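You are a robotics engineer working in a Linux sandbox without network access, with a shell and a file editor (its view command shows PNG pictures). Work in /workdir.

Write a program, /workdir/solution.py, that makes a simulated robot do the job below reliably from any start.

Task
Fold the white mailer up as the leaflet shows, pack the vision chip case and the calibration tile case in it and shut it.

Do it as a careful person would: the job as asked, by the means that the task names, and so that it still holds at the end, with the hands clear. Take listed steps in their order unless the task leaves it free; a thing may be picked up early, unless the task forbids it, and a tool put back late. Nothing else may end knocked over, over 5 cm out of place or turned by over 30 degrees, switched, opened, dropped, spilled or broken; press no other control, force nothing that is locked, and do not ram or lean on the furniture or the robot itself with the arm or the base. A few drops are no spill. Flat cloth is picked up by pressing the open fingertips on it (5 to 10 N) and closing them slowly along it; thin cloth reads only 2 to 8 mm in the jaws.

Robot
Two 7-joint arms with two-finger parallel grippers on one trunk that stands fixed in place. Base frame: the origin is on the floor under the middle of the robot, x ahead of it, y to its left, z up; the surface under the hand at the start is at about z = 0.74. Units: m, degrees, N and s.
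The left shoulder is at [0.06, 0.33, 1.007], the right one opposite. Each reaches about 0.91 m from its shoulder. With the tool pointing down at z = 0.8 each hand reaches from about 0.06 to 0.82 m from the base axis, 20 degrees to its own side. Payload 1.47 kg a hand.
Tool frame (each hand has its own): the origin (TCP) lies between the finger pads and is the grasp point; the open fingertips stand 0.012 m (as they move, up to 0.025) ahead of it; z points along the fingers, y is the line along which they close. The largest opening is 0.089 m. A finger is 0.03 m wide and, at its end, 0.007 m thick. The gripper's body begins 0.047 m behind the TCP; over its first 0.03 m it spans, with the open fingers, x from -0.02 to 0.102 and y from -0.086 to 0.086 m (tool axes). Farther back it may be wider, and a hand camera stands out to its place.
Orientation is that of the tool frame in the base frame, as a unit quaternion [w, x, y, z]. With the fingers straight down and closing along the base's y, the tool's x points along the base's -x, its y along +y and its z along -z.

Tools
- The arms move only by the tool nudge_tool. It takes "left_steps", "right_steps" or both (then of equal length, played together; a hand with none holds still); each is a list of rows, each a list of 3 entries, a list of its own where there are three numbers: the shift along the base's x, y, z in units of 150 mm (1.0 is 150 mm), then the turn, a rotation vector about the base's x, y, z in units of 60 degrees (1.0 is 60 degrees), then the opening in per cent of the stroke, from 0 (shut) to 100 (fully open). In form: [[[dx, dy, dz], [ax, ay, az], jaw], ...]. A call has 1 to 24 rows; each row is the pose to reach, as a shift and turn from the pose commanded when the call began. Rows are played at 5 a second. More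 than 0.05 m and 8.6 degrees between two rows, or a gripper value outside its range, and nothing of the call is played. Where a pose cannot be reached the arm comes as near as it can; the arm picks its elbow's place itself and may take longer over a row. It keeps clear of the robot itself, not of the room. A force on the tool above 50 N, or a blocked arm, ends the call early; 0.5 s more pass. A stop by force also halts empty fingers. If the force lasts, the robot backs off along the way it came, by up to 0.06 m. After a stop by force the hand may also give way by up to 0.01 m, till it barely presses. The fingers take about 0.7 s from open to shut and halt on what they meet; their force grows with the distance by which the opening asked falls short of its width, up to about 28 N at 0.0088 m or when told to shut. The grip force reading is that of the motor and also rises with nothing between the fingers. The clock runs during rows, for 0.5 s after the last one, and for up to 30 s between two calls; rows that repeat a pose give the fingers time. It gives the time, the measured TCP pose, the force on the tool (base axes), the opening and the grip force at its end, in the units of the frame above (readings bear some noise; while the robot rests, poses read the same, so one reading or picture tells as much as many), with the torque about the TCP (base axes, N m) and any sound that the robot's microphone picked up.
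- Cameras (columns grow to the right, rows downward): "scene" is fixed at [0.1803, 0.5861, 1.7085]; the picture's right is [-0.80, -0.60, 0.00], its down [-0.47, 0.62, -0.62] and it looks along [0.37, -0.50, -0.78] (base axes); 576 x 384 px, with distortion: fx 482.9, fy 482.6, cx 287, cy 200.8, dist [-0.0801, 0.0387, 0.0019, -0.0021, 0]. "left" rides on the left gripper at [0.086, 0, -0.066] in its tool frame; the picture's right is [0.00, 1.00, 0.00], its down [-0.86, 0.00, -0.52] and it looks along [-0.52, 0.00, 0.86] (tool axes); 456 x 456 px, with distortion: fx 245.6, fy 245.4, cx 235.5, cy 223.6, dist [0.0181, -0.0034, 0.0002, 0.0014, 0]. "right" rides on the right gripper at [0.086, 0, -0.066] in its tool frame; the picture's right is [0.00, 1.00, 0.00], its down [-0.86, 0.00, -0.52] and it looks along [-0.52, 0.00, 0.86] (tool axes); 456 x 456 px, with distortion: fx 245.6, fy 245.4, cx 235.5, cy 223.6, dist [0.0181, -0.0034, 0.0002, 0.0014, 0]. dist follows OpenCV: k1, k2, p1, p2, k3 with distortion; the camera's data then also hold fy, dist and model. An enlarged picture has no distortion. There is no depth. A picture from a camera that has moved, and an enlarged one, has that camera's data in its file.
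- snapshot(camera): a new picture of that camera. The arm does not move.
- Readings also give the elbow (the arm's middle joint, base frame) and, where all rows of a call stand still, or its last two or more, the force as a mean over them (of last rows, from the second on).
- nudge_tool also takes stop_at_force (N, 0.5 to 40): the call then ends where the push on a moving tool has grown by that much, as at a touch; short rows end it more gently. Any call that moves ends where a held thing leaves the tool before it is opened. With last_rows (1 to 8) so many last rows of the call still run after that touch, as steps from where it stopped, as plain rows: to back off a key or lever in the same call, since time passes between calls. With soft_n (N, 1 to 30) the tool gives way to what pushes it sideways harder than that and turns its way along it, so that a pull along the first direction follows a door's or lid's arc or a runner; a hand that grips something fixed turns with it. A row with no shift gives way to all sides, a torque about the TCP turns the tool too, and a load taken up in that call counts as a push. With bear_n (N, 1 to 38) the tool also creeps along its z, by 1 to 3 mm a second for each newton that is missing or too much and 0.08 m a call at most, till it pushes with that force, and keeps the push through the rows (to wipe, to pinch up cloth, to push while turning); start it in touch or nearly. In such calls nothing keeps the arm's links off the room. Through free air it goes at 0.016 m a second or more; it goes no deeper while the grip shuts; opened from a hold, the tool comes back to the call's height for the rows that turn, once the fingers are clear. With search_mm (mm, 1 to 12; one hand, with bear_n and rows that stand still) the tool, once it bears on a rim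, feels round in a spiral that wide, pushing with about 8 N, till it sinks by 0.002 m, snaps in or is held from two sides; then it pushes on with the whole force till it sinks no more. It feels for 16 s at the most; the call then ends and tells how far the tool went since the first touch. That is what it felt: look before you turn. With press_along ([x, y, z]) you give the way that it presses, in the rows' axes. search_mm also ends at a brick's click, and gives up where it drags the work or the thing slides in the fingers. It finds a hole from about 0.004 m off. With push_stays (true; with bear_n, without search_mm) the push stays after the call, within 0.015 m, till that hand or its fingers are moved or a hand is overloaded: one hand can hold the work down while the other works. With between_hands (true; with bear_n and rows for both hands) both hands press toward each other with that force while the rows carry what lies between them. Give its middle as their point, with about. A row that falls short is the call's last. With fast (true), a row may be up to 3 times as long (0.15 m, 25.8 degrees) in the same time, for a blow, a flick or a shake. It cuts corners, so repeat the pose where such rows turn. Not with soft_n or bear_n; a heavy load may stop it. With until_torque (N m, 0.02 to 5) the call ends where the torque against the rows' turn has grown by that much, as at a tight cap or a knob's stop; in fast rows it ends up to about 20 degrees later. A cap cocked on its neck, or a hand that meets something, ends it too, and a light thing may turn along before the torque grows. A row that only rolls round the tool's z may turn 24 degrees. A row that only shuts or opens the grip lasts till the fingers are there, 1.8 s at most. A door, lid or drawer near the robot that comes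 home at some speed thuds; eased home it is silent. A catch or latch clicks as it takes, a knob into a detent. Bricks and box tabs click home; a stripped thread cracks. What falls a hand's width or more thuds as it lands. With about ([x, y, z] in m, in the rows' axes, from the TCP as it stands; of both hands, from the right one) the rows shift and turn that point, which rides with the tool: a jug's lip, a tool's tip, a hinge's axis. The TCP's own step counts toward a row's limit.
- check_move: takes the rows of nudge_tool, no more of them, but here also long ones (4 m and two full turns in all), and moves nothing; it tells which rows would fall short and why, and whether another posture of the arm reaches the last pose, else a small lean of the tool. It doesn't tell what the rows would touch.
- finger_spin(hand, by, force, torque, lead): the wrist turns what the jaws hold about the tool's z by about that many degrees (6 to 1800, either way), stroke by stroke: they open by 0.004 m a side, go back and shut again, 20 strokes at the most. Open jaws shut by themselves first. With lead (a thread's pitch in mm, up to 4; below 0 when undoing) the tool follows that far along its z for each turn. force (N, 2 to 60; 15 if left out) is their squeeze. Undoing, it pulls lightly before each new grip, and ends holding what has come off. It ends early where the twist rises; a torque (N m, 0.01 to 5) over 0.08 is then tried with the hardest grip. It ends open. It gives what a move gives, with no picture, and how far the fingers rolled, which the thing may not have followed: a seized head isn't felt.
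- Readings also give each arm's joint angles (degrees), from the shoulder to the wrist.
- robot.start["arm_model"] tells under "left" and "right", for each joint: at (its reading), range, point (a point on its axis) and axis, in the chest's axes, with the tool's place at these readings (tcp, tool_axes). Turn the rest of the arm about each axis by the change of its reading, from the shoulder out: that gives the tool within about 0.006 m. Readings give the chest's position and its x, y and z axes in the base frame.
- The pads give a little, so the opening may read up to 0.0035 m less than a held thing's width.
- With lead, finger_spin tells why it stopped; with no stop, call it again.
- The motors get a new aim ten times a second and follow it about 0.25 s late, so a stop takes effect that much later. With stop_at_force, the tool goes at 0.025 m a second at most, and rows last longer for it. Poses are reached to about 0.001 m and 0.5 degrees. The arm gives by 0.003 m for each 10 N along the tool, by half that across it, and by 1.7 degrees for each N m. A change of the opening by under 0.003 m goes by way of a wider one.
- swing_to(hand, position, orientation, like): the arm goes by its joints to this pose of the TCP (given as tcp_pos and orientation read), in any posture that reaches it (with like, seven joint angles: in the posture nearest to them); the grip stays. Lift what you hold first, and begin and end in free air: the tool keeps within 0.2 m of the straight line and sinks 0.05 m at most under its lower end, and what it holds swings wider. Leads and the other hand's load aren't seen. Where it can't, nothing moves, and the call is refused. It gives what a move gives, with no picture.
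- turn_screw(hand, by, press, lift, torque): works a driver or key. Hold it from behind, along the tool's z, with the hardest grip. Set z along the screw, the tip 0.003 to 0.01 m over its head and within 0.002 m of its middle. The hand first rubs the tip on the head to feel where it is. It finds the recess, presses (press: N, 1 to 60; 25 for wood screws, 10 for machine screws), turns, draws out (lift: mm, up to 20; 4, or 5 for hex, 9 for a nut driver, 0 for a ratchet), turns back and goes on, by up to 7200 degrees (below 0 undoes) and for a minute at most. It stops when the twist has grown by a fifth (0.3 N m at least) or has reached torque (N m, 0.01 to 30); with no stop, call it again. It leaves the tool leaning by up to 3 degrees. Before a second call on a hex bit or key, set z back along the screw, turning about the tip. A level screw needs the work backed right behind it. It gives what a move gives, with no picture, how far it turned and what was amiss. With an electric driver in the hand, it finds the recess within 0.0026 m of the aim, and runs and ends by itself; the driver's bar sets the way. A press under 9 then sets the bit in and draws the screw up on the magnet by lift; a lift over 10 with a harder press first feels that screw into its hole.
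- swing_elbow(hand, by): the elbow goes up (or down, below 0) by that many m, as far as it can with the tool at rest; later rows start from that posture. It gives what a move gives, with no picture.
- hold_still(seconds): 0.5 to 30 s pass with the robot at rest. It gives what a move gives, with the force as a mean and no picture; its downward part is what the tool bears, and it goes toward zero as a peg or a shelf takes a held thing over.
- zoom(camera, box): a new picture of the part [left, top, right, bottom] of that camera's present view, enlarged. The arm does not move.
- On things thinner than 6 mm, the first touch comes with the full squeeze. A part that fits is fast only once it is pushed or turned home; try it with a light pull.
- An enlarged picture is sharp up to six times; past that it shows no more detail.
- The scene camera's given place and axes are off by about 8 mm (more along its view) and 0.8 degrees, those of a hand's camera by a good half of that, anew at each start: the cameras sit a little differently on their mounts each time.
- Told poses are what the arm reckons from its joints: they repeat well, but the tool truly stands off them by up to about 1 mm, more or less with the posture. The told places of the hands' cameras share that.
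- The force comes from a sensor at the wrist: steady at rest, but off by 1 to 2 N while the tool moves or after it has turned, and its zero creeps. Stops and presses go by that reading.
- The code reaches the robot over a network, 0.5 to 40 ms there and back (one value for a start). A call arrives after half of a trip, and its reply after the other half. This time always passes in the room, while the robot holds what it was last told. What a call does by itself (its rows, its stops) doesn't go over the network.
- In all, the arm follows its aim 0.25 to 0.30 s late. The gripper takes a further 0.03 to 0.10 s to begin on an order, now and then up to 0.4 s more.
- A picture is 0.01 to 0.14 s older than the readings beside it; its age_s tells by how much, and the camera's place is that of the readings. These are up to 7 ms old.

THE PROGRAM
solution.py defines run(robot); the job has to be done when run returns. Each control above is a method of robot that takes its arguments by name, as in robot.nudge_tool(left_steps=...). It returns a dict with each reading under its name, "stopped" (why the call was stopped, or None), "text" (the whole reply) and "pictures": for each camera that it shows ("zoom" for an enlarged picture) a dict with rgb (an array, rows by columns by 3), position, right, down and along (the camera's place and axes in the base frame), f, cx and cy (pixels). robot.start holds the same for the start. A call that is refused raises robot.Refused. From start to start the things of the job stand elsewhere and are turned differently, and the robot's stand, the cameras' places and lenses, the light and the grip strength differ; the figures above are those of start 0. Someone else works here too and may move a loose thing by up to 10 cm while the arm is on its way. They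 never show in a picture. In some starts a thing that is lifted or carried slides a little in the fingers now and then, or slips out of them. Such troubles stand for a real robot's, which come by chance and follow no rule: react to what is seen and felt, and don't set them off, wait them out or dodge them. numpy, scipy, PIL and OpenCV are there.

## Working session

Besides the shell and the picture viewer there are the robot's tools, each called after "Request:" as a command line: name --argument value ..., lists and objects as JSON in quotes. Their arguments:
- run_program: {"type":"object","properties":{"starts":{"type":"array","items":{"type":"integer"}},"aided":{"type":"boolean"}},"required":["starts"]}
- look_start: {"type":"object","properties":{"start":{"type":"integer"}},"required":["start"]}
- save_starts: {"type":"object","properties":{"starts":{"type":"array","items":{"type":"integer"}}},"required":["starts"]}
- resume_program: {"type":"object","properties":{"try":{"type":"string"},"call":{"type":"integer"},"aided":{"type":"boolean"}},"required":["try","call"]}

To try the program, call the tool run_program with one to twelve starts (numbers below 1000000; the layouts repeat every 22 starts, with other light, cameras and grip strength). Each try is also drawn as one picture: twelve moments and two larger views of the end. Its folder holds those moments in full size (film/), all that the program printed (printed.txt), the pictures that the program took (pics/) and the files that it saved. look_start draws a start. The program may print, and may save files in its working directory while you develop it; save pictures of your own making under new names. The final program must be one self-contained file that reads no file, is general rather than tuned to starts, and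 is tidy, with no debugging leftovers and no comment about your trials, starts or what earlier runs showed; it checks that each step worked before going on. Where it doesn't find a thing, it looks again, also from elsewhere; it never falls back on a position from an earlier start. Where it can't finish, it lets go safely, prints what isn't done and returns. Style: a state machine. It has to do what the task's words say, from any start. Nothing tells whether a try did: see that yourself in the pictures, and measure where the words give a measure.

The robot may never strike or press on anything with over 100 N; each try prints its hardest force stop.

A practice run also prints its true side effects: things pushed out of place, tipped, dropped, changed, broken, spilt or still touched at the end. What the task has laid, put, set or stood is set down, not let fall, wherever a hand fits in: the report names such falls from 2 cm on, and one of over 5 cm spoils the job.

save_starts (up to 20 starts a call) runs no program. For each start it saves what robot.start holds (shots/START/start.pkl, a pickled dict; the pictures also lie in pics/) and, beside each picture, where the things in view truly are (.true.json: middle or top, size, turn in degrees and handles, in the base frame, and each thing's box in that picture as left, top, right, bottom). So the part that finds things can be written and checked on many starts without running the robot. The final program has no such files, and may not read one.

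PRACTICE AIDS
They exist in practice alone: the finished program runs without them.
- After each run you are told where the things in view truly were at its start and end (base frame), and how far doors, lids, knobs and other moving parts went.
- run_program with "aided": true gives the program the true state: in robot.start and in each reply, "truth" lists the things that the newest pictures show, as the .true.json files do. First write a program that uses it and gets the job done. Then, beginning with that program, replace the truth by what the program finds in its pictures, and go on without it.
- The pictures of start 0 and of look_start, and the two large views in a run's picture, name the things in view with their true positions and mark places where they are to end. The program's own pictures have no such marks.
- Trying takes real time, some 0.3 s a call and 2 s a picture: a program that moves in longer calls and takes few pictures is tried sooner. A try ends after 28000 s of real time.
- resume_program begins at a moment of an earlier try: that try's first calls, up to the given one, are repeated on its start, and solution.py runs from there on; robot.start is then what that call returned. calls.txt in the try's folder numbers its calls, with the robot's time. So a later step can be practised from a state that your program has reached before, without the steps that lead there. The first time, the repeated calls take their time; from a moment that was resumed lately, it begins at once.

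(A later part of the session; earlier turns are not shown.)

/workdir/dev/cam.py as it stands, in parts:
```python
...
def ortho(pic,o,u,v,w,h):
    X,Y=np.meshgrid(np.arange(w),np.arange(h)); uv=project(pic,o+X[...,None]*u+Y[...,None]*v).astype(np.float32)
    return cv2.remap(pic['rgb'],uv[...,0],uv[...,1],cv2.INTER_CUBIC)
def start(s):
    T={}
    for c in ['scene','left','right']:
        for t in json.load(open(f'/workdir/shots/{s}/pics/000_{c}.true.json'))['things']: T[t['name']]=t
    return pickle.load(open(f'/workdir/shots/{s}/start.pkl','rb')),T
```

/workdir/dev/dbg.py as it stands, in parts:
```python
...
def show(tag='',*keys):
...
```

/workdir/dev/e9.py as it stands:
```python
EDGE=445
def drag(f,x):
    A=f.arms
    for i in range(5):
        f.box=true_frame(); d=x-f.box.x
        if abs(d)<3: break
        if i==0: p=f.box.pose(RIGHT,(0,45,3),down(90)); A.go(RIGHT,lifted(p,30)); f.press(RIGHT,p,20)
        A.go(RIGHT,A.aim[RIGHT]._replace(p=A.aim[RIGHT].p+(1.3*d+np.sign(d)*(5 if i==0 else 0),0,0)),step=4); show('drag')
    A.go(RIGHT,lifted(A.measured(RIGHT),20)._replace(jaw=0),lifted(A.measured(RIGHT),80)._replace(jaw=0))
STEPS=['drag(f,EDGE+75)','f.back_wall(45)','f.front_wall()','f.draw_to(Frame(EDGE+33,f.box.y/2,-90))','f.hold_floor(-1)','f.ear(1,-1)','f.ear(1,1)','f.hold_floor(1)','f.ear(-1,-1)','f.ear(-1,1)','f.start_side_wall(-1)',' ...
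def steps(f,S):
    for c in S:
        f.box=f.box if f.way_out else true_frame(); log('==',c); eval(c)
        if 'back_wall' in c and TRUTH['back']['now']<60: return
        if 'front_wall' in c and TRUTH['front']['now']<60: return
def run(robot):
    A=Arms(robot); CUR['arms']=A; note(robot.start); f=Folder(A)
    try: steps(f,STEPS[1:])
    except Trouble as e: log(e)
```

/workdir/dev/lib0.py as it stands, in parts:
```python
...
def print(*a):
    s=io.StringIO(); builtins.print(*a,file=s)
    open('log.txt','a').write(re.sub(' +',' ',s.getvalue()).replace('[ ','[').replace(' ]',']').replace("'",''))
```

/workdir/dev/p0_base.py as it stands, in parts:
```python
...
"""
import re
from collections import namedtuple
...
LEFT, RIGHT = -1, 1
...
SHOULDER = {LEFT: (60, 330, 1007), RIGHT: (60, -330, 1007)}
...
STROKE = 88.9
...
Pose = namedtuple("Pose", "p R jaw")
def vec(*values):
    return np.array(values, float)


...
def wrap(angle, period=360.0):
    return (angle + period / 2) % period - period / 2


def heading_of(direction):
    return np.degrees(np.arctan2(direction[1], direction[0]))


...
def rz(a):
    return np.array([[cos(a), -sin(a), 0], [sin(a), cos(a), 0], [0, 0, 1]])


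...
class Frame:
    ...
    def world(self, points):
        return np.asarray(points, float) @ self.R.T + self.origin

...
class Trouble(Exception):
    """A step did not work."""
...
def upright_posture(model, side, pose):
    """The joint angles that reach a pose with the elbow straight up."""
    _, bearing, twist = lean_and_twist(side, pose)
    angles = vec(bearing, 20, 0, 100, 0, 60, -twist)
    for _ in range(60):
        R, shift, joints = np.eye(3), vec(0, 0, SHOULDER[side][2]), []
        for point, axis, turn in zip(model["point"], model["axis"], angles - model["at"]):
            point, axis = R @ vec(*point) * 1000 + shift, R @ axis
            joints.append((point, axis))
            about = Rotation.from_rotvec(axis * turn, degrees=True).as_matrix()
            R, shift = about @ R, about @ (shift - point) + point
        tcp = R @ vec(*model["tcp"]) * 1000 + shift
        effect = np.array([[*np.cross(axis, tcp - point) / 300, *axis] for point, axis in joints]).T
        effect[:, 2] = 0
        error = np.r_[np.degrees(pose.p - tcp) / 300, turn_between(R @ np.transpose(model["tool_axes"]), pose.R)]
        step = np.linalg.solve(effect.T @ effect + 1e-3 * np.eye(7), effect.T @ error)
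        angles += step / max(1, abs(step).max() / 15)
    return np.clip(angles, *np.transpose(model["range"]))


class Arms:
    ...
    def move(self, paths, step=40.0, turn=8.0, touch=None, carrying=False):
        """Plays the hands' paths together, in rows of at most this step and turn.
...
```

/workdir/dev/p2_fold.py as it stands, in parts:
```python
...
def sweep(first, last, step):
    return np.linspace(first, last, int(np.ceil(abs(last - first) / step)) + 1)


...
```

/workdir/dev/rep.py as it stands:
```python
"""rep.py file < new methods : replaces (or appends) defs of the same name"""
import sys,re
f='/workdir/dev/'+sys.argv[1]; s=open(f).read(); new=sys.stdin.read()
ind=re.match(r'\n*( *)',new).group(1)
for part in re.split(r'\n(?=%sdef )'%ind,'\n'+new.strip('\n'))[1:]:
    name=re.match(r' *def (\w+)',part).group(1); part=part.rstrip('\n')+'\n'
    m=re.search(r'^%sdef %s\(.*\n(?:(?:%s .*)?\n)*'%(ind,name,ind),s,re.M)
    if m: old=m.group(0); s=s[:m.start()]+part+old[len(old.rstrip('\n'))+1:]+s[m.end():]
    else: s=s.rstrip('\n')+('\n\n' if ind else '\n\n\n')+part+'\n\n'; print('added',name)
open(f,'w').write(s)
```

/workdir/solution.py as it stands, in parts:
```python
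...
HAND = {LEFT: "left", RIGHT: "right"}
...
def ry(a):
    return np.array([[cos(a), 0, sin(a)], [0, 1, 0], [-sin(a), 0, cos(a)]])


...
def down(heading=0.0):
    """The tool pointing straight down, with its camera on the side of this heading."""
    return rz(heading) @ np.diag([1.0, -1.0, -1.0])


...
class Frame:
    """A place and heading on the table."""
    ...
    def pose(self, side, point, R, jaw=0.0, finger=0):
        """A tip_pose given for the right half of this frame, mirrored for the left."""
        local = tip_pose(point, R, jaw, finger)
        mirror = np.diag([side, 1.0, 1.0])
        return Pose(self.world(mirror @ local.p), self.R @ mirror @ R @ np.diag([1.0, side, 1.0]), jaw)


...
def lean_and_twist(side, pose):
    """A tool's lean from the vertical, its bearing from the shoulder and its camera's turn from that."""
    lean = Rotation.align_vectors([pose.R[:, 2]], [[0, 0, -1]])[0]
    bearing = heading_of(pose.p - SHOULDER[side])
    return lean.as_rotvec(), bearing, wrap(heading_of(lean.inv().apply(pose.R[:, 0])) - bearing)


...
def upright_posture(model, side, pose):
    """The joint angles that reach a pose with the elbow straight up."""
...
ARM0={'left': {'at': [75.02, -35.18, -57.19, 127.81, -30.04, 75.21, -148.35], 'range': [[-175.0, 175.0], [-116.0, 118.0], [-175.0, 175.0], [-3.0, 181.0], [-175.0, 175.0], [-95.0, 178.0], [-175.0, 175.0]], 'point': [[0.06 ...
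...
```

```bash
cd /workdir && cat dev/loc.py | head -120; cat /tmp/t7.py; cat lg.sh mk.sh; python3 - <<'E'
import sys
exec(open('solution.py').read())
F=Frame(525,150,-90)
for side in (-1,1):
    for cam in (0,90,180):
        p=F.pose(side,(215,-10,130),ry(20)@down(cam))
        print(side,cam,p.p, lean_and_twist(side,p)[1:], upright_posture(ARM0[HAND[side]],side,p))
E
```

```text
import sys; sys.path.insert(0,'/workdir/dev')
import sim as SIM, mujoco
for f_ in ('p0_base.py','p2_fold.py','dbg.py'): exec(compile(open('/workdir/dev/'+f_).read(),f_,'exec'))
LOG[0]=1
def begin(every=.5,**k):
    global T0
    T0=time.time(); r=SIM.Sim(**k); A=Arms(r); CUR['arms']=A; note(r.start); f=Folder(A); f.box=true_frame(); f.ready(); r.every=every; r.span={h:[] for h in r.span}; return r,A,f
def end(r,n=12):
    log('hits',r.hits,'real',round(time.time()-T0)); log({h:(np.min(v,0).round(),np.max(v,0).round()) for h,v in r.span.items()})
    if r.frames: r.film(n)
exec(open('/workdir/dev/loc.py').read()); exec(open('/workdir/dev/e9.py').read()); exec(open('/workdir/dev/e12.py').read())
e=EDGE
r,A,f=begin(x=526,y=122,edge=e,sets={'front':(90,92),'back':(88,71),'front ear':(90,89),'back ear':(90,83),'outer':(90,54),'top':(90,57),'inner':(90,60)},latch=('left','right'),cases={'vision chip case':((85,48,18),(654,415,53)),'calibration tile case':((70,52,18),(701,-238,135))})
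r.view=(-20,25,.6)
try:
    A.move({s:[f.aside(s)] for s in HAND})
    steps(f,STEPS[:int(sys.argv[1])]); show('all')
except Trouble as e: log(e)
end(r,16)
#!/bin/bash
cd /workdir; date; d=$(ls -d runs/* | tail -1); echo $d; cut -c1-${1:-230} $d/log.txt
#!/bin/bash
cd /workdir/dev; cat "$@" > ../solution.py; python3 -m py_compile ../solution.py; date
-1 0 [515.  373.3 892.8] (np.float64(5.43641793571068), np.float64(84.56358206428933)) [-13.8   6.3   0.  122.8  23.1  58.   62.7]
-1 90 [515.  373.3 892.8] (np.float64(5.43641793571068), np.float64(-5.436417935710665)) [-13.8   6.3   0.  122.8  23.1  58.  -27.3]
-1 180 [515.  373.3 892.8] (np.float64(5.43641793571068), np.float64(-95.43641793571067)) [-13.8   6.3   0.  122.8  23.1  58.  175. ]
1 0 [515.  -73.3 892.8] (np.float64(29.430452473614324), np.float64(-119.43045247361432)) [ 23.6  10.2   0.  120.4  26.6  44.4  95.2]
1 90 [515.  -73.3 892.8] (np.float64(29.430452473614324), np.float64(-29.43045247361431)) [ 23.6  10.2   0.  120.4  26.6  44.4   5.2]
1 180 [515.  -73.3 892.8] (np.float64(29.430452473614324), np.float64(60.56954752638569)) [ 23.6  10.2   0.  120.4  26.6  44.4 -84.8]
```

```bash
cd /workdir && python3 - <<'E'
s=open('dev/p0_base.py').read()
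s=s.replace("angles = vec(bearing, 20, 0, 100, 0, 60, -twist)","angles = vec(side * bearing, 20, 0, 100, 0, 60, -side * twist)")
open('dev/p0_base.py','w').write(s)
E
./mk.sh p0_base.py p2_fold.py dbg.py e9.py e12.py; python3 - <<'E'
import sys
exec(open('solution.py').read())
F=Frame(525,150,-90)
for side in (-1,1):
    for cam in (0,90,180):
        p=F.pose(side,(215,-10,130),ry(20)@down(cam))
        print(side,cam,p.p, upright_posture(ARM0[HAND[side]],side,p))
    p=F.pose(side,(215,60,130),ry(80)@down(180)); print(upright_posture(ARM0[HAND[side]],side,p))
    p=F.pose(side,(215,60,130),ry(65)@down(90)); print(upright_posture(ARM0[HAND[side]],side,p))
    print(upright_posture(ARM0[HAND[side]],side,Pose(vec(480, -side * 250, 1000), down(-side * 45), STROKE)))
E
```

```text
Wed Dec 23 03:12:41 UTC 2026
-1 0 [515.  373.3 892.8] [-13.8   6.3   0.  122.8  23.1  58.   62.7]
-1 90 [515.  373.3 892.8] [-13.8   6.3   0.  122.8  23.1  58.  -27.3]
-1 180 [515.  373.3 892.8] [ -13.8    6.3    0.   122.8   23.1   58.  -117.3]
[ -31.5   49.9    0.    83.9   60.2  104.6 -140.5]
[-28.4  39.8   0.   90.5  52.9  93.2 -47.9]
[ 10.8  -9.1   0.  121.4   0.   67.8  55.8]
1 0 [515.  -73.3 892.8] [ 23.6  10.2   0.  120.4  26.6  44.4  95.2]
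1 90 [515.  -73.3 892.8] [ 23.6  10.2   0.  120.4  26.6  44.4   5.2]
1 180 [515.  -73.3 892.8] [ 23.6  10.2   0.  120.4  26.6  44.4 -84.8]
[   1.    36.7    0.   107.6   85.    81.3 -143.8]
[  5.1  29.    0.  109.5  76.3  68.3 -44.7]
[ 10.8  -9.2   0.  121.4   0.   67.8  55.8]
```

Request:
resume_program --try "024_start8" --call 145 --aided true

```text
start 8: the program ran to its end; ended at 429 s after 55 calls; force stops 0; side effects: none; picture: runs/029_start8/film.png
truly, at the start (base frame, m): white mailer middle [0.57, 0.041, 0.741], turned -92.0 degrees; vision chip case middle [0.654, 0.415, 0.749], turned 53.0 degrees; white mailer inside top [0.574, 0.041, 0.743], turned -92.0 degrees; calibration tile case middle [0.701, -0.238, 0.749], turned 135.0 degrees; white mailer left front ear middle [0.487, 0.17, 0.741], turned to -0.0 degrees (shut 90.0, open 0.0); white mailer left inner wall middle [0.578, 0.242, 0.741], turned to 0.0 degrees (shut 90.0, open 0.0); white mailer left wall top middle [0.576, 0.209, 0.741], turned to 0.0 degrees (shut 90.0, open 0.0); white mailer left outer wall middle [0.575, 0.175, 0.741], turned to -0.0 degrees (shut 90.0, open 0.0); white mailer right front ear middle [0.478, -0.082, 0.741], turned to -0.0 degrees (shut 90.0, open 0.0); white mailer right inner wall middle [0.563, -0.16, 0.741], turned to 0.0 degrees (shut 90.0, open 0.0); white mailer right wall top middle [0.565, -0.127, 0.741], turned to 0.0 degrees (shut 90.0, open 0.0); white mailer right outer wall middle [0.566, -0.093, 0.741], turned to -0.0 degrees (shut 90.0, open 0.0); white mailer front wall middle [0.481, 0.044, 0.741], turned to -0.0 degrees (shut 90.0, open 0.0); white mailer left back ear middle [0.663, 0.164, 0.741],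 turned to 0.0 degrees (shut 90.0, open 0.0); white mailer right back ear middle [0.654, -0.088, 0.741], turned to 0.0 degrees (shut 90.0, open 0.0); white mailer back wall middle [0.66, 0.038, 0.741], turned to -0.0 degrees (shut 90.0, open 0.0)
truly, at the end (base frame, m): white mailer middle [0.527, 0.15, 0.741], turned -90.0 degrees; vision chip case middle [0.654, 0.415, 0.749], turned 53.0 degrees; white mailer inside top [0.531, 0.15, 0.743], turned -90.0 degrees; calibration tile case middle [0.701, -0.238, 0.749], turned 135.0 degrees; white mailer lid middle [0.527, 0.15, 0.8], turned to 91.1 degrees (shut 90.0, open 0.0); white mailer right wall top middle [0.527, 0.05, 0.803], turned to 86.5 degrees (shut 90.0, open 0.0); white mailer right lid wing middle [0.527, 0.059, 0.778], turned to 90.5 degrees (shut 90.0, open 0.0); white mailer front wall middle [0.467, 0.151, 0.772], turned to 89.1 degrees (shut 90.0, open 0.0); white mailer right inner wall middle [0.527, 0.054, 0.773], turned to 92.8 degrees (shut 90.0, open 0.0); white mailer right outer wall middle [0.527, 0.047, 0.772], turned to 89.6 degrees (shut 90.0, open 0.0); white mailer back wall middle [0.585, 0.15, 0.772], turned to 91.2 degrees (shut 90.0, open 0.0); white mailer left wall top middle [0.527, 0.251, 0.803], turned to 86.1 degrees (shut 90.0, open 0.0); white mailer left lid wing middle [0.527, 0.242, 0.778], turned to 90.4 degrees (shut 90.0, open 0.0); white mailer left inner wall middle [0.527, 0.247, 0.773], turned to 93.2 degrees (shut 90.0, open 0.0); white mailer left outer wall middle [0.527, 0.254, 0.772], turned to 89.6 degrees (shut 90.0, open 0.0); white mailer left back ear middle [0.559, 0.25, 0.77], turned to 89.5 degrees (shut 90.0, open 0.0)
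truly, parts that move: white mailer left front ear turns from 90 (shut) to 0 (open) degrees: -0 at the start, -0 to -0 on the way, -0 at the end; white mailer left inner wall turns from 90 (shut) to 0 (open) degrees: 0 at the start, 0 to 93.2 on the way, 93.2 at the end; white mailer left wall top turns from 90 (shut) to 0 (open) degrees: 0 at the start, 0 to 86.8 on the way, 86.1 at the end; white mailer left outer wall turns from 90 (shut) to 0 (open) degrees: -0 at the start, -0 to 89.6 on the way, 89.6 at the end; white mailer right front ear turns from 90 (shut) to 0 (open) degrees: -0 at the start, -0 to -0 on the way, -0 at the end; white mailer right inner wall turns from 90 (shut) to 0 (open) degrees: 0 at the start, 0 to 92.8 on the way, 92.8 at the end; white mailer right wall top turns from 90 (shut) to 0 (open) degrees: 0 at the start, 0 to 86.8 on the way, 86.5 at the end; white mailer right outer wall turns from 90 (shut) to 0 (open) degrees: -0 at the start, -0 to 89.6 on the way, 89.6 at the end
```

```bash
cd /workdir && ./lg.sh 170
```

```text
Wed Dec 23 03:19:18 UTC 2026
runs/029_start8
== f.ready()
== f.arms.go(-1,Frame(525,150,-90).pose(-1,(215,-10,130),ry(20)@down()))
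== f.hold_front(1,Frame(EDGE+80,150,-90))
pinch 293.6 l[-351 -29 130] F[0.4 1 1.6] r[39 -59 32]w3 F[1.7 -0.8 0.2] @538,14,-91 back=84 front=90 lbe=90 li=92 lo=90 lt=87 rbe=90 ri=92 ro=90 rt=87
hold 297.2 l[-214 -12 130] F[0.4 0.8 1.5] r[38 -60 31]w3 F[3.4 -2.5 8.7] @527,151,-90 
== f.tuck(-1)
pinch 300.7 l[-63 68 209]w3 F[2.2 1.5 1.1] r[38 -60 31]w3 F[2.9 -2 7.9] @527,152,-90 lid=5 tuck=-2
120 304.7 l[-64 37 162]w3 F[1.4 0.9 4.2] r[38 -60 31]w3 F[0.6 0.3 6.4] @528,152,-90 tuck=119
rest 307.9 l[-179 11 213]w30 F[1.1 0.7 2.9] r[38 -59 31]w3 F[2.7 -1 7.6] @527,152,-90 lid=1
== f.wing(-1)
swung 314.2 l[-205 127 129] F[0.5 0.9 3] r[38 -59 31]w3 F[1.8 -1.2 6.9] @527,152,-90 
45 317.1 l[-126 59 109]w60 F[-0.3 2.9 2.1] r[39 -59 31]w3 F[2.9 -2.8 6.8] @525,154,-89 tilt2 back=91 front=91 lw=33 lid=6
90 318.3 l[-100 47 109]w60 F[-1.4 1.8 2.3] r[38 -60 30]w3 F[1.4 -0.9 6.6] @527,152,-90 tilt2 lw=82 lid=-1
wing 320.8 l[-63 55 109]w22 F[-0.9 0.1 2.8] r[38 -59 31]w3 F[4.3 -1.1 8.1] @528,150,-91 lw=153 lid=-3 tuck=59
rest 330.5 l[-198 44 123]w60 F[0.4 0.8 2.8] r[38 -59 30]w3 F[2 -0.7 6.3] @527,152,-90 lw=90 lid=-1
== f.let_go()
== f.hold_front(-1)
pinch 341.1 l[-38 -59 32]w3 F[0.2 0.8 1.5] r[216 -10 129] F[1.4 -0.7 0] @525,151,-90 
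hold 342.0 l[-39 -58 31]w3 F[-0.6 -3.5 13.5] r[215 -12 129] F[1.3 -0.7 0] @526,150,-90 
== f.wing(1)
swung 346.3 l[-38 -59 31]w3 F[-0 -1.1 11.2] r[206 127 128] F[1.3 -0.7 -0.3] @527,150,-90 
45 350.1 l[-38 -59 31]w3 F[0.2 -1.6 10.8] r[129 58 109]w60 F[1.8 1.5 -1.1] @526,149,-91 tilt2 rw=31
90 351.2 l[-38 -60 30]w3 F[-0.1 -0.3 10.4] r[103 47 108]w60 F[3.3 0.1 -1.4] @528,151,-90 tilt2 rw=79
wing 354.5 l[-39 -59 31]w3 F[-0.8 1.1 9.8] r[65 54 109]w18 F[2.8 -0.5 0.7] @529,152,-89 lid=-3 rw=153
rest 363.4 l[-38 -60 30]w3 F[-1.5 0.4 9] r[201 43 123]w60 F[1.2 -0.5 -0.6] @528,151,-90 back=90 lid=-1 rw=91
== f.back_up(1)
hold 372.9 l[-38 -59 29]w3 F[0.3 0.5 7.8] r[52 75 50] F[2 -0.2 0.3] @527,151,-90 
== f.let_go(-1)
== f.shut(-1)
over 383.0 l[46 80 205]w58 F[0 1.2 2.1] r[52 77 50] F[1.7 -1.1 0.3] @525,151,-90 
bent 384.8 l[45 53 175]w42 F[-0.9 0.3 5.6] r[52 77 50] F[1.7 -1 0.1] @525,151,-90 lid=2 tuck=93
24 386.5 l[45 7 151]w38 F[-0.7 0 6.4] r[52 77 50] F[1.6 -1 0.1] @525,151,-90 lid=26 tuck=103
50 389.0 l[46 -16 110]w40 F[-0.1 0 5.3] r[52 74 50] F[1.8 0.2 0.1] @528,151,-90 lid=46 tuck=120
in 391.4 l[46 -20 73]w64 F[-0.2 -1.7 7.1] r[52 75 50] F[1.6 1.5 0.1] @528,151,-90 back=91 lid=70 tuck=111
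free 392.4 l[44 -33 75]w87 F[-1 1.5 5.6] r[49 76 49] F[1.7 -1 0.1] @526,150,-91 lid=75 tuck=101
90 393.8 l[44 -32 66]w88 F[-1.7 2.1 6.7] r[50 78 50] F[1.6 -1 0.1] @525,150,-91 front=90 lid=84 tuck=95
off 401.4 l[45 -39 71] F[0.1 0.9 1.8] r[52 75 49] F[1.7 -1.3 0.3] @527,151,-90 
down 406.7 l[44 -39 60] F[0.2 0.3 12.2] r[51 75 50] F[1.6 -1 0.2] @527,150,-90 lid=91 tuck=88
set 413.2 l[44 -39 60] F[0.2 0.3 12.2] r[51 75 50] F[1.6 -1.2 0.1] @527,150,-90 
rest 415.2 l[44 -39 136] F[0.1 0.9 1.4] r[51 75 50] F[1.7 -1 0.2] @527,150,-90 
== f.let_go()
== f.arms.wait(10)
all 428.9 l[45 -39 136] F[0.2 1 1.4] r[214 -11 130] F[1.5 -0.9 0] @527,150,-90 back=91 front=89 lbe=90? li=93 lo=90? lt=86 lw=90 lid=91 rbe=90 ri=93 ro=90 rt=86 rw=90 tuc
```

View /workdir/runs/029_start8/film.png

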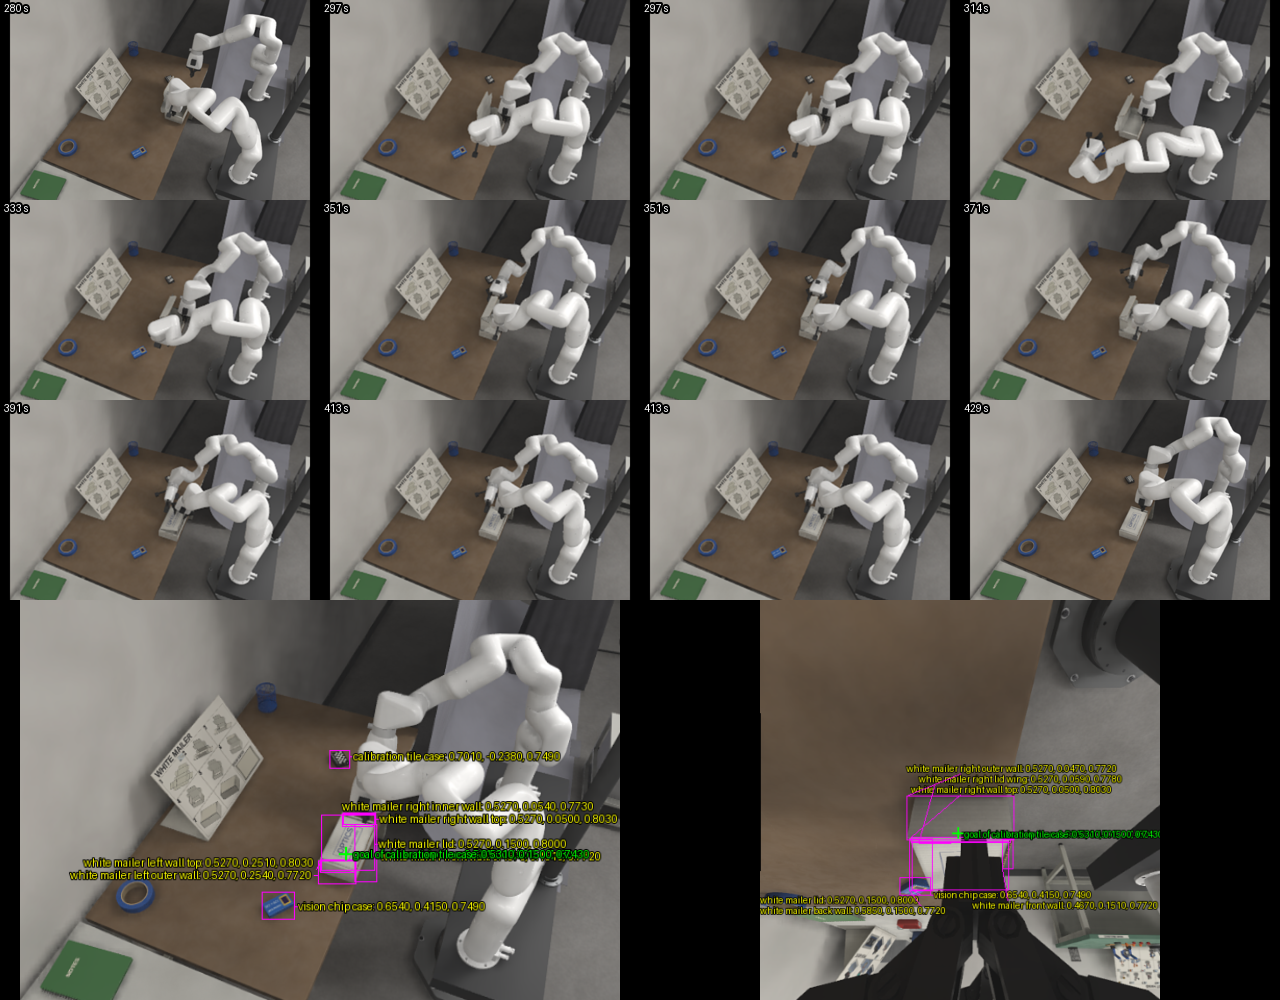

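```bash
cd /workdir && tail -1 runs/029_start8/log.txt; cat runs/029_start8/printed.txt | tail; ls runs/029_start8 runs/029_start8/film; grep -n -i click runs/029_start8/calls.txt | head; tail -5 runs/029_start8/calls.txt | cut -c1-200
```

```text
all 428.9 l[45 -39 136] F[0.2 1 1.4] r[214 -11 130] F[1.5 -0.9 0] @527,150,-90 back=91 front=89 lbe=90? li=93 lo=90? lt=86 lw=90 lid=91 rbe=90 ri=93 ro=90 rt=86 rw=90 tuck=88
runs/029_start8:
calls.txt
film
film.png
log.txt
printed.txt
solution.py

runs/029_start8/film:
00_280s.png
01_297s.png
02_297s.png
03_314s.png
04_333s.png
05_351s.png
06_351s.png
07_371s.png
08_391s.png
09_413s.png
10_413s.png
11_429s.png
196 406.7 s nudge_tool
197 413.2 s hold_still
198 415.2 s nudge_tool
199 418.4 s nudge_tool
200 428.9 s hold_still
```

```bash
cd /workdir
ls runs; cat dev/cam.py dev/tile.py; ls shots/3 shots/3/pics; python3 dev/tile.py 5 300 $(for s in $(seq 0 19); do ls shots/$s/pics/*scene.png; done)
```

```text
002_start0
003_start2
004_start8
005_start8
006_start8
007_start8
008_start8
009_start8
010_start8
011_start8
012_start8
013_start8
014_start8
015_start8
016_start8
017_start8
018_start8
019_start8
020_start8
021_start8
022_start8
023_start8
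024_start8
025_start8
026_start8
027_start8
028_start8
029_start8
import numpy as np,cv2,pickle,json
def project(pic,P):
    d=np.asarray(P,float)-pic['position']
    z=d@pic['along']; x=d@pic['right']/z; y=d@pic['down']/z
    k1,k2,p1,p2,k3=pic.get('dist',np.zeros(5)); r=np.minimum(x*x+y*y,2.5); g=1+r*(k1+r*(k2+r*k3))
    u=x*g+2*p1*x*y+p2*(r+2*x*x); v=y*g+p1*(r+2*y*y)+2*p2*x*y
    o=np.stack([pic['f']*u+pic['cx'],pic.get('fy',pic['f'])*v+pic['cy']],-1); o[z<0.01]=-1e4
    return o
def ray(pic,uv):
    K=np.array([[pic['f'],0,pic['cx']],[0,pic.get('fy',pic['f']),pic['cy']],[0,0,1]])
    n=cv2.undistortPoints(np.array(uv,float).reshape(-1,1,2),K,np.array(pic.get('dist',np.zeros(5)),float)).reshape(-1,2)
    return n[:,:1]*pic['right']+n[:,1:]*pic['down']+pic['along']
def hit(pic,uv,z):
    d=ray(pic,uv); return pic['position']+d*((z-pic['position'][2])/d[:,2:])
def ortho(pic,o,u,v,w,h):
    X,Y=np.meshgrid(np.arange(w),np.arange(h)); uv=project(pic,o+X[...,None]*u+Y[...,None]*v).astype(np.float32)
    return cv2.remap(pic['rgb'],uv[...,0],uv[...,1],cv2.INTER_CUBIC)
def start(s):
    T={}
    for c in ['scene','left','right']:
        for t in json.load(open(f'/workdir/shots/{s}/pics/000_{c}.true.json'))['things']: T[t['name']]=t
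    return pickle.load(open(f'/workdir/shots/{s}/start.pkl','rb')),T
import sys,pickle,numpy as np
from PIL import Image
cols=int(sys.argv[1]); w=int(sys.argv[2])
ims=[]
for f in sys.argv[3:]:
    im=Image.fromarray(pickle.load(open(f,'rb'))['pic']['rgb']) if f.endswith('pkl') else Image.open(f).convert('RGB')
    im=im.resize((w,int(im.height*w/im.width)),Image.LANCZOS)
    from PIL import ImageDraw
    ImageDraw.Draw(im).text((3,3),f.split('/')[-1][:-4],fill=(255,255,0))
    ims.append(im)
h=max(i.height for i in ims); rows=-(-len(ims)//cols)
o=Image.new('RGB',(w*min(cols,len(ims)),h*rows))
for k,i in enumerate(ims): o.paste(i,(w*(k%cols),h*(k//cols)))
o.save('/workdir/view/a.png')
shots/3:
pics
start.pkl

shots/3/pics:
000_left.json
000_left.png
000_left.true.json
000_right.json
000_right.png
000_right.true.json
000_scene.json
000_scene.png
000_scene.true.json
```

View /workdir/view/a.png

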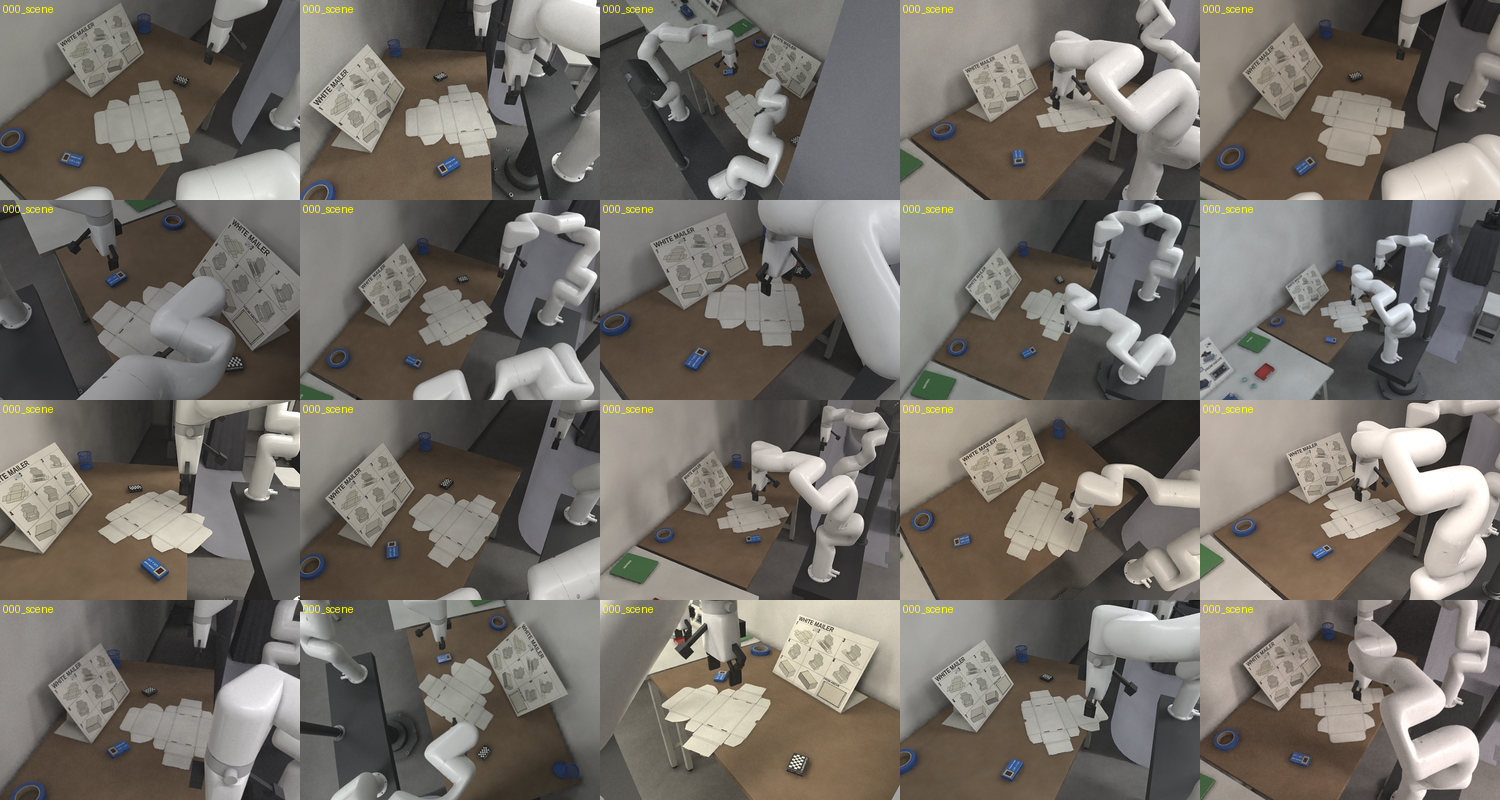

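```bash
cd /workdir && python3 - <<'E'
import sys; sys.path.insert(0,'dev')
from cam import *
np.set_printoptions(precision=3,suppress=True,linewidth=200)
for s in range(20):
    st,T=start(s); pic=st['pictures']['scene']
    for k in ('position','right','down','along'): pic[k]=np.array(pic[k])
    o=ortho(pic,np.array([0.1,-.8,.74]),np.array([.002,0,0]),np.array([0,.002,0]),600,800).astype(float)
    c=(o[...,0]-o[...,2])/(o.sum(-1)+1); m=cv2.morphologyEx((c>0.12).astype(np.uint8),cv2.MORPH_OPEN,np.ones((7,7)))
    rows=[r for r in range(150,650) if m[r].any()]; xs=np.array([m[r].argmax() for r in rows])*2+100; ys=np.array(rows)*2-800
    best=max(((np.sum(abs(xs-e-k*ys)<4),e,k) for e in range(250,560,2) for k in np.arange(-.2,.2,.005)))
    M=T['white mailer']; g=lambda n:(np.array(T[n]['centre'][:2])*1000).round().astype(int) if n in T else None
    print(s,'edge',best[1],round(np.degrees(best[2]),1),best[0],'box',g('white mailer'),round(M['centre'][0]*1000-best[1]),M['yaw'],M['size'],'chip',g('vision chip case'),'tile',g('calibration tile case'),[ (n,g(n)) for n in T if 'mailer' not in n and 'case' not in n], np.round(st['left_tcp_pos'],2),np.round(st['right_tcp_pos'],2))
print(st['pictures']['left'].keys())
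E
```

```text
0 edge 394 -0.6 99 box [539  15] 145 -42.0 [0.206, 0.118, 0.003] chip [697 401] tile [ 572 -242] [] [0.33 0.62 1.08] [ 0.42 -0.19  1.04]
1 edge 374 -1.4 76 box [480  93] 106 -74.0 [0.206, 0.118, 0.003] chip [533 376] tile [ 644 -192] [] [0.36 0.29 1.08] [ 0.44 -0.13  1.02]
2 edge 558 11.2 8 box [432  32] -126 -91.0 [0.206, 0.118, 0.003] chip [533 439] tile [ 560 -304] [] [0.45 0.26 1.02] [ 0.43 -0.17  1.02]
3 edge 384 -0.9 178 box [518  12] 134 -127.0 [0.206, 0.118, 0.003] chip [559 454] tile [ 685 -303] [] [0.45 0.29 1.  ] [ 0.46 -0.66  1.02]
4 edge 364 0.3 356 box [562 -59] 198 9.0 [0.206, 0.118, 0.003] chip [659 304] tile [ 663 -278] [('scrap tray', array([680, 815]))] [0.45 0.66 1.08] [ 0.42 -0.2   1.07]
5 edge 558 11.2 0 box [464 -24] -94 -66.0 [0.206, 0.118, 0.003] chip [493 294] tile [ 675 -269] [] [0.43 0.17 1.02] [ 0.48 -0.23  0.98]
6 edge 432 -0.3 60 box [555 -59] 123 -124.0 [0.206, 0.118, 0.003] chip [651 286] tile [ 660 -389] [] [0.38 0.57 1.07] [ 0.39 -0.26  1.07]
7 edge 550 -1.7 33 box [600 -83] 50 -47.0 [0.206, 0.118, 0.003] chip [606 328] tile [ 661 -372] [] [0.45 0.12 1.05] [ 0.26 -0.55  1.02]
8 edge 558 11.2 0 box [570  41] 12 -92.0 [0.206, 0.118, 0.003] chip [654 415] tile [ 701 -238] [] [0.45 0.29 0.99] [ 0.44 -0.16  1.06]
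9 edge 558 11.2 0 box [618  37] 60 43.0 [0.206, 0.118, 0.003] chip [512 427] tile [ 596 -229] [] [0.39 0.25 1.08] [ 0.43 -0.17  1.08]
10 edge 432 -0.3 119 box [594 -97] 162 55.0 [0.206, 0.118, 0.003] chip [522 223] tile [ 685 -291] [] [0.45 0.12 1.01] [ 0.41 -0.22  1.05]
11 edge 428 -0.6 195 box [538  -6] 110 -96.0 [0.206, 0.118, 0.003] chip [767 266] tile [ 755 -229] [] [0.35 0.6  1.01] [ 0.28 -0.53  1.  ]
12 edge 344 -0.3 369 box [563  63] 219 -139.0 [0.206, 0.118, 0.003] chip [475 256] tile [ 646 -391] [] [0.45 0.22 1.06] [ 0.28 -0.53  1.05]
13 edge 358 -1.1 261 box [614 -94] 256 119.0 [0.206, 0.118, 0.003] chip [743 283] tile [ 454 -493] [('scrap tray', array([680, 815]))] [0.49 0.62 1.01] [ 0.41 -0.21  1.03]
14 edge 362 -0.6 321 box [563 -53] 201 -112.0 [0.206, 0.118, 0.003] chip [557 271] tile [ 505 -504] [] [0.45 0.1  1.02] [ 0.49 -0.34  0.99]
15 edge 558 7.7 20 box [440  18] -118 -93.0 [0.206, 0.118, 0.003] chip [693 212] tile [ 658 -230] [] [0.35 0.61 1.06] [ 0.43 -0.18  1.02]
16 edge 558 11.2 0 box [594   0] 36 -50.0 [0.206, 0.118, 0.003] chip [604 282] tile [ 663 -325] [] [0.58 0.27 0.98] [ 0.53 -0.23  0.99]
17 edge 416 -0.6 188 box [570  60] 154 27.0 [0.206, 0.118, 0.003] chip [688 327] tile [ 595 -288] [] [0.54 0.34 0.98] [ 0.44 -0.15  1.06]
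18 edge 530 10.9 19 box [666  -4] 136 129.0 [0.206, 0.118, 0.003] chip [657 337] tile [ 827 -324] [] [0.42 0.2  1.05] [ 0.27 -0.53  1.08]
19 edge 338 -0.9 236 box [571 -64] 233 35.0 [0.206, 0.118, 0.003] chip [550 365] tile [ 568 -340] [] [0.37 0.13 1.08] [ 0.56 -0.28  1.  ]
dict_keys(['position', 'right', 'down', 'along', 'f', 'cx', 'cy', 'fy', 'dist', 'model', 'age_s', 'rgb'])
```

```bash
cd /workdir && cat > dev/p3_slide.py <<'E'
# ---------------------------------------------------------------- sliding the flat blank

MIDDLE = vec(0, 50, 0)
REACH = 705.0  # from the shoulder, with the tool upright
NOOKS = [((side * x, y), (-side * 170, -70.5)) for side in HAND for x, y in ((170, 70.5), (103, 245))]


def reach_of(side, point):
    return np.hypot(*(point - SHOULDER[side])[:2])


def frames_between(start, end, count=12):
    """The blank's places on the way from one to another, as it turns about its middle."""
    frames = []
    for share in np.linspace(0, 1, count):
        yaw = start.yaw + share * wrap(end.yaw - start.yaw)
        middle = (1 - share) * start.world(MIDDLE) + share * end.world(MIDDLE)
        frames.append(Frame(*(middle - rz(yaw) @ MIDDLE)[:2], yaw))
    return frames


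def plan_stroke(start, goal, edge):
    """The nooks for the two hands and the stroke with them that brings the blank nearest to its goal."""
    def possible(nooks, frame):
        left, right = (frame.world((*nooks[side], 0)) for side in HAND)
        return (min(left[0], right[0]) > edge + 2 and left[1] - right[1] > 220
                and max(reach_of(LEFT, left), reach_of(RIGHT, right)) < REACH)

    ends = [goal]
    for yaw in sweep(start.yaw + wrap(goal.yaw - start.yaw), start.yaw, 4):
        for depth, across in itertools.product((150, 130, 170, 110, 190), (0, -50, 50)):
            ends.append(Frame(*(vec(edge + depth, goal.y + across, 0) - rz(yaw) @ MIDDLE)[:2], yaw))
    grips = [dict(zip(HAND, pair[::order])) for pair in NOOKS for order in (1, -1)]
    for end in ends:
        frames = frames_between(start, end)
        for nooks in grips:
            if all(possible(nooks, frame) for frame in frames) \
                    and (end is goal or any(possible(other, end) for other in grips if other is not nooks)):
                return nooks, frames
    return None


def slide_blank(arms, nooks, frames):
    """Sets the fingertips on the table in two opposite nooks of the blank and takes it along between them."""
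    midway = frames[len(frames) // 2]

    def finger(side, frame, out=(0, 0), z=-2.0):
        bearing = heading_of(midway.world((*nooks[side], 0)) - SHOULDER[side])
        heading = 180 * round(wrap(bearing - midway.yaw) / 180)
        return frame.pose(RIGHT, (*(nooks[side] + np.sign(nooks[side]) * out), z), down(heading))

    start, end = frames[0], frames[-1]
    arms.move({side: [finger(side, start, (12, 12), z) for z in (90, 25)] for side in HAND})
    if arms.move({side: [finger(side, start, (12, 12))] for side in HAND}, touch=9):
        raise Trouble("a finger came down on something")
    show('landed')
    arms.move({side: [finger(side, start, (0, 12)), finger(side, start)] for side in HAND}, step=6); show('in')
    arms.move({side: [finger(side, frame) for frame in frames[1:]] for side in HAND}, step=12); show('there')
    arms.move({side: [finger(side, end, (4, 4), z) for z in (-2, 10, 90)] for side in HAND})


E
sed -i 's/^import re$/import itertools\nimport re/' dev/p0_base.py
sed -i "s/('p0_base.py','p2_fold.py','dbg.py')/('p0_base.py','p2_fold.py','p3_slide.py','dbg.py')/" dev/loc.py
cat > /tmp/mc.py <<'E'
exec(open('/workdir/dev/loc.py').read())
rng=np.random.default_rng(0); res={}
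t=time.time()
for i in range(150):
    e=rng.uniform(315,485); yaw=rng.uniform(-180,180); m=vec(min(e+rng.uniform(130,235),690),rng.uniform(-130,130),0)
    F=F0=Frame(*(m-rz(yaw)@MIDDLE)[:2],yaw); G=Frame(e+75,20,-90); n=0; tr=[]
    while n<7:
        p=plan_stroke(F,G,e); n+=1
        if p is None: n=-n; break
        F=p[1][-1]; tr.append(round(F.yaw))
        if abs(F.x-G.x)+abs(F.y-G.y)+abs(F.yaw+90)<.1: break
    res[n]=res.get(n,0)+1
    if n<0 or n>5: print(round(e),m.round(),round(yaw),n,tr)
print(res,time.time()-t)
E
python3 /tmp/mc.py; grep -h -o '"name": "white mailer",[^}]*' shots/*/pics/000_scene.true.json | head -0; python3 - <<'E'
import sys; sys.path.insert(0,'dev')
from cam import *
print({start(s)[1]['white mailer']['centre'][2] for s in range(20)},{str(start(s)[1][n]['size']) for s in range(20) for n in ('vision chip case','calibration tile case')})
print({str(np.round(start(s)[0]['chest position'],2)) for s in range(20)},{str(np.round(start(s)[0]['arm_model']['left']['point'][0],2)) for s in range(20)})
E
```

```text
453 [647.  60.   0.] 149 7 [156, 156, 156, 156, 156, 156, 156]
461 [667. -84.   0.] -168 -1 []
462 [623. -20.   0.] 15 -1 []
432 [634. -29.   0.] 54 7 [19, 19, 19, 19, 19, 19, 19]
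464 [629. -91.   0.] -159 -1 []
420 [650. -10.   0.] 178 -1 []
444 [629.  74.   0.] -1 -1 []
437 [647.   3.   0.] -174 -1 []
473 [ 690. -113.    0.] -156 -1 []
453 [613. -23.   0.] 22 7 [18, 18, 18, 18, 18, 18, 18]
454 [685. -34.   0.] 46 7 [22, 22, 22, 22, 22, 22, 22]
409 [628. -92.   0.] 34 7 [18, 18, 18, 18, 18, 18, 18]
465 [631. 129.   0.] 4 -1 []
429 [656.  65.   0.] 165 -1 []
410 [561.   7.   0.] 28 7 [16, 16, 16, 16, 16, 16, 16]
413 [ 644. -111.    0.] 37 7 [17, 17, 17, 17, 17, 17, 17]
463 [689.  69.   0.] -10 -1 []
463 [645. -87.   0.] 48 7 [25, 25, 25, 25, 25, 25, 25]
453 [652. 108.   0.] 37 7 [21, 21, 21, 21, 21, 21, 21]
484 [665. -20.   0.] 101 -1 []
458 [690. 123.   0.] -27 -1 []
462 [623.  70.   0.] 73 7 [25, 25, 25, 25, 25, 25, 25]
467 [602.  55.   0.] 30 7 [26, 26, 26, 26, 26, 26, 26]
412 [598.  81.   0.] 117 7 [164, 164, 164, 164, 164, 164, 164]
411 [ 635. -108.    0.] -6 -1 []
449 [603.  15.   0.] 20 7 [20, 20, 20, 20, 20, 20, 20]
415 [560. -49.   0.] 71 7 [16, 16, 16, 16, 16, 16, 16]
437 [603. -68.   0.] 144 7 [160, 160, 160, 160, 160, 160, 160]
455 [635. -63.   0.] 31 7 [19, 19, 19, 19, 19, 19, 19]
460 [631.  -9.   0.] 116 7 [155, 155, 155, 155, 155, 155, 155]
455 [673.  67.   0.] 65 7 [21, 21, 21, 21, 21, 21, 21]
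433 [649. -83.   0.] 149 7 [160, 160, 160, 160, 160, 160, 160]
482 [690.  88.   0.] 27 7 [27, 27, 27, 27, 27, 27, 27]
447 [644. -37.   0.] 140 7 [156, 156, 156, 156, 156, 156, 156]
413 [614.  68.   0.] 13 -1 []
433 [640.   5.   0.] 31 7 [19, 19, 19, 19, 19, 19, 19]
449 [599. -99.   0.] 38 7 [19, 19, 19, 19, 19, 19, 19]
423 [612. -29.   0.] 63 7 [16, 16, 16, 16, 16, 16, 16]
421 [587. -51.   0.] 33 7 [17, 17, 17, 17, 17, 17, 17]
408 [602. -30.   0.] 40 7 [17, 17, 17, 17, 17, 17, 17]
411 [586.  89.   0.] 175 -1 []
468 [661.   4.   0.] 166 -1 []
457 [613. 113.   0.] 55 7 [20, 20, 20, 20, 20, 20, 20]
437 [672.  72.   0.] -6 -1 []
388 [539.  73.   0.] 4 -1 []
422 [570. -91.   0.] 142 7 [162, 162, 162, 162, 162, 162, 162]
452 [622.  -7.   0.] -172 -1 []
428 [567.  21.   0.] 58 7 [18, 18, 18, 18, 18, 18, 18]
440 [632. -96.   0.] 106 7 [162, 162, 162, 162, 162, 162, 162]
467 [677.  -4.   0.] -15 -1 []
{1: 56, 7: 30, 3: 8, -1: 20, 2: 35, 4: 1} 56.37279224395752
{0.741} {'[0.085, 0.048, 0.018]', '[0.07, 0.052, 0.018]'}
{'[ 0.   -0.    1.01]', '[-0.    0.    1.01]', '[-0.   -0.    1.01]', '[0.   0.   1.01]'} {'[0.06 0.33 0.  ]'}
```

```bash
cd /workdir && python3 - <<'E'
s=open('dev/p3_slide.py').read()
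s=s.replace('''NOOKS = [((side * x, y), (-side * 170, -70.5)) for side in HAND for x, y in ((170, 70.5), (103, 245))]''','''# Opposite places on the blank's rim where two pairs of shut fingertips have it fast between them.
HOLDS = [vec(*pair[::order]) * (side, 1) for side in HAND for order in (1, -1) for pair in
         ([(169, 68), (-169, -68)], [(40, 294.5), (50, -125.5)], [(40, 294.5), (-50, -125.5)])]''')
open('dev/p3_slide.py','w').write(s)
E
python3 dev/rep.py p3_slide.py <<'E'
def plan_stroke(start, goal, edge):
    """A hold for the two hands and the stroke with it that brings the blank nearest to its goal."""
    def possible(hold, frame):
        left, right = frame.world(np.pad(hold, ((0, 0), (0, 1))))
        return (min(left[0], right[0]) > edge + 4 and left[1] - right[1] > 220
                and max(reach_of(LEFT, left), reach_of(RIGHT, right)) < REACH)

    ends = [goal]
    for yaw in sweep(start.yaw + wrap(goal.yaw - start.yaw), start.yaw, 4):
        for depth, across in itertools.product((150, 130, 170, 110, 190), (0, -50, 50)):
            ends.append(Frame(*(vec(edge + depth, goal.y + across, 0) - rz(yaw) @ MIDDLE)[:2], yaw))
    for end, hold in itertools.product(ends, [hold for hold in HOLDS if possible(hold, start)]):
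        if possible(hold, end) and all(possible(hold, frame) for frame in frames_between(start, end)):
            return dict(zip(HAND, hold)), frames_between(start, end)
    return None
E
sed -i 's/nooks/hold/g; s/in two opposite hold of the blank/at opposite places of the blank/' dev/p3_slide.py; python3 /tmp/mc.py
```

```text
454 [685. -34.   0.] 46 -1 []
475 [ 690. -115.    0.] -134 -1 []
453 [652. 108.   0.] 37 -1 []
484 [665. -20.   0.] 101 -1 []
458 [690. 123.   0.] -27 -1 []
482 [690.  88.   0.] 27 -1 []
{1: 52, 2: 60, 3: 29, -1: 6, 4: 3} 5.486433982849121
```

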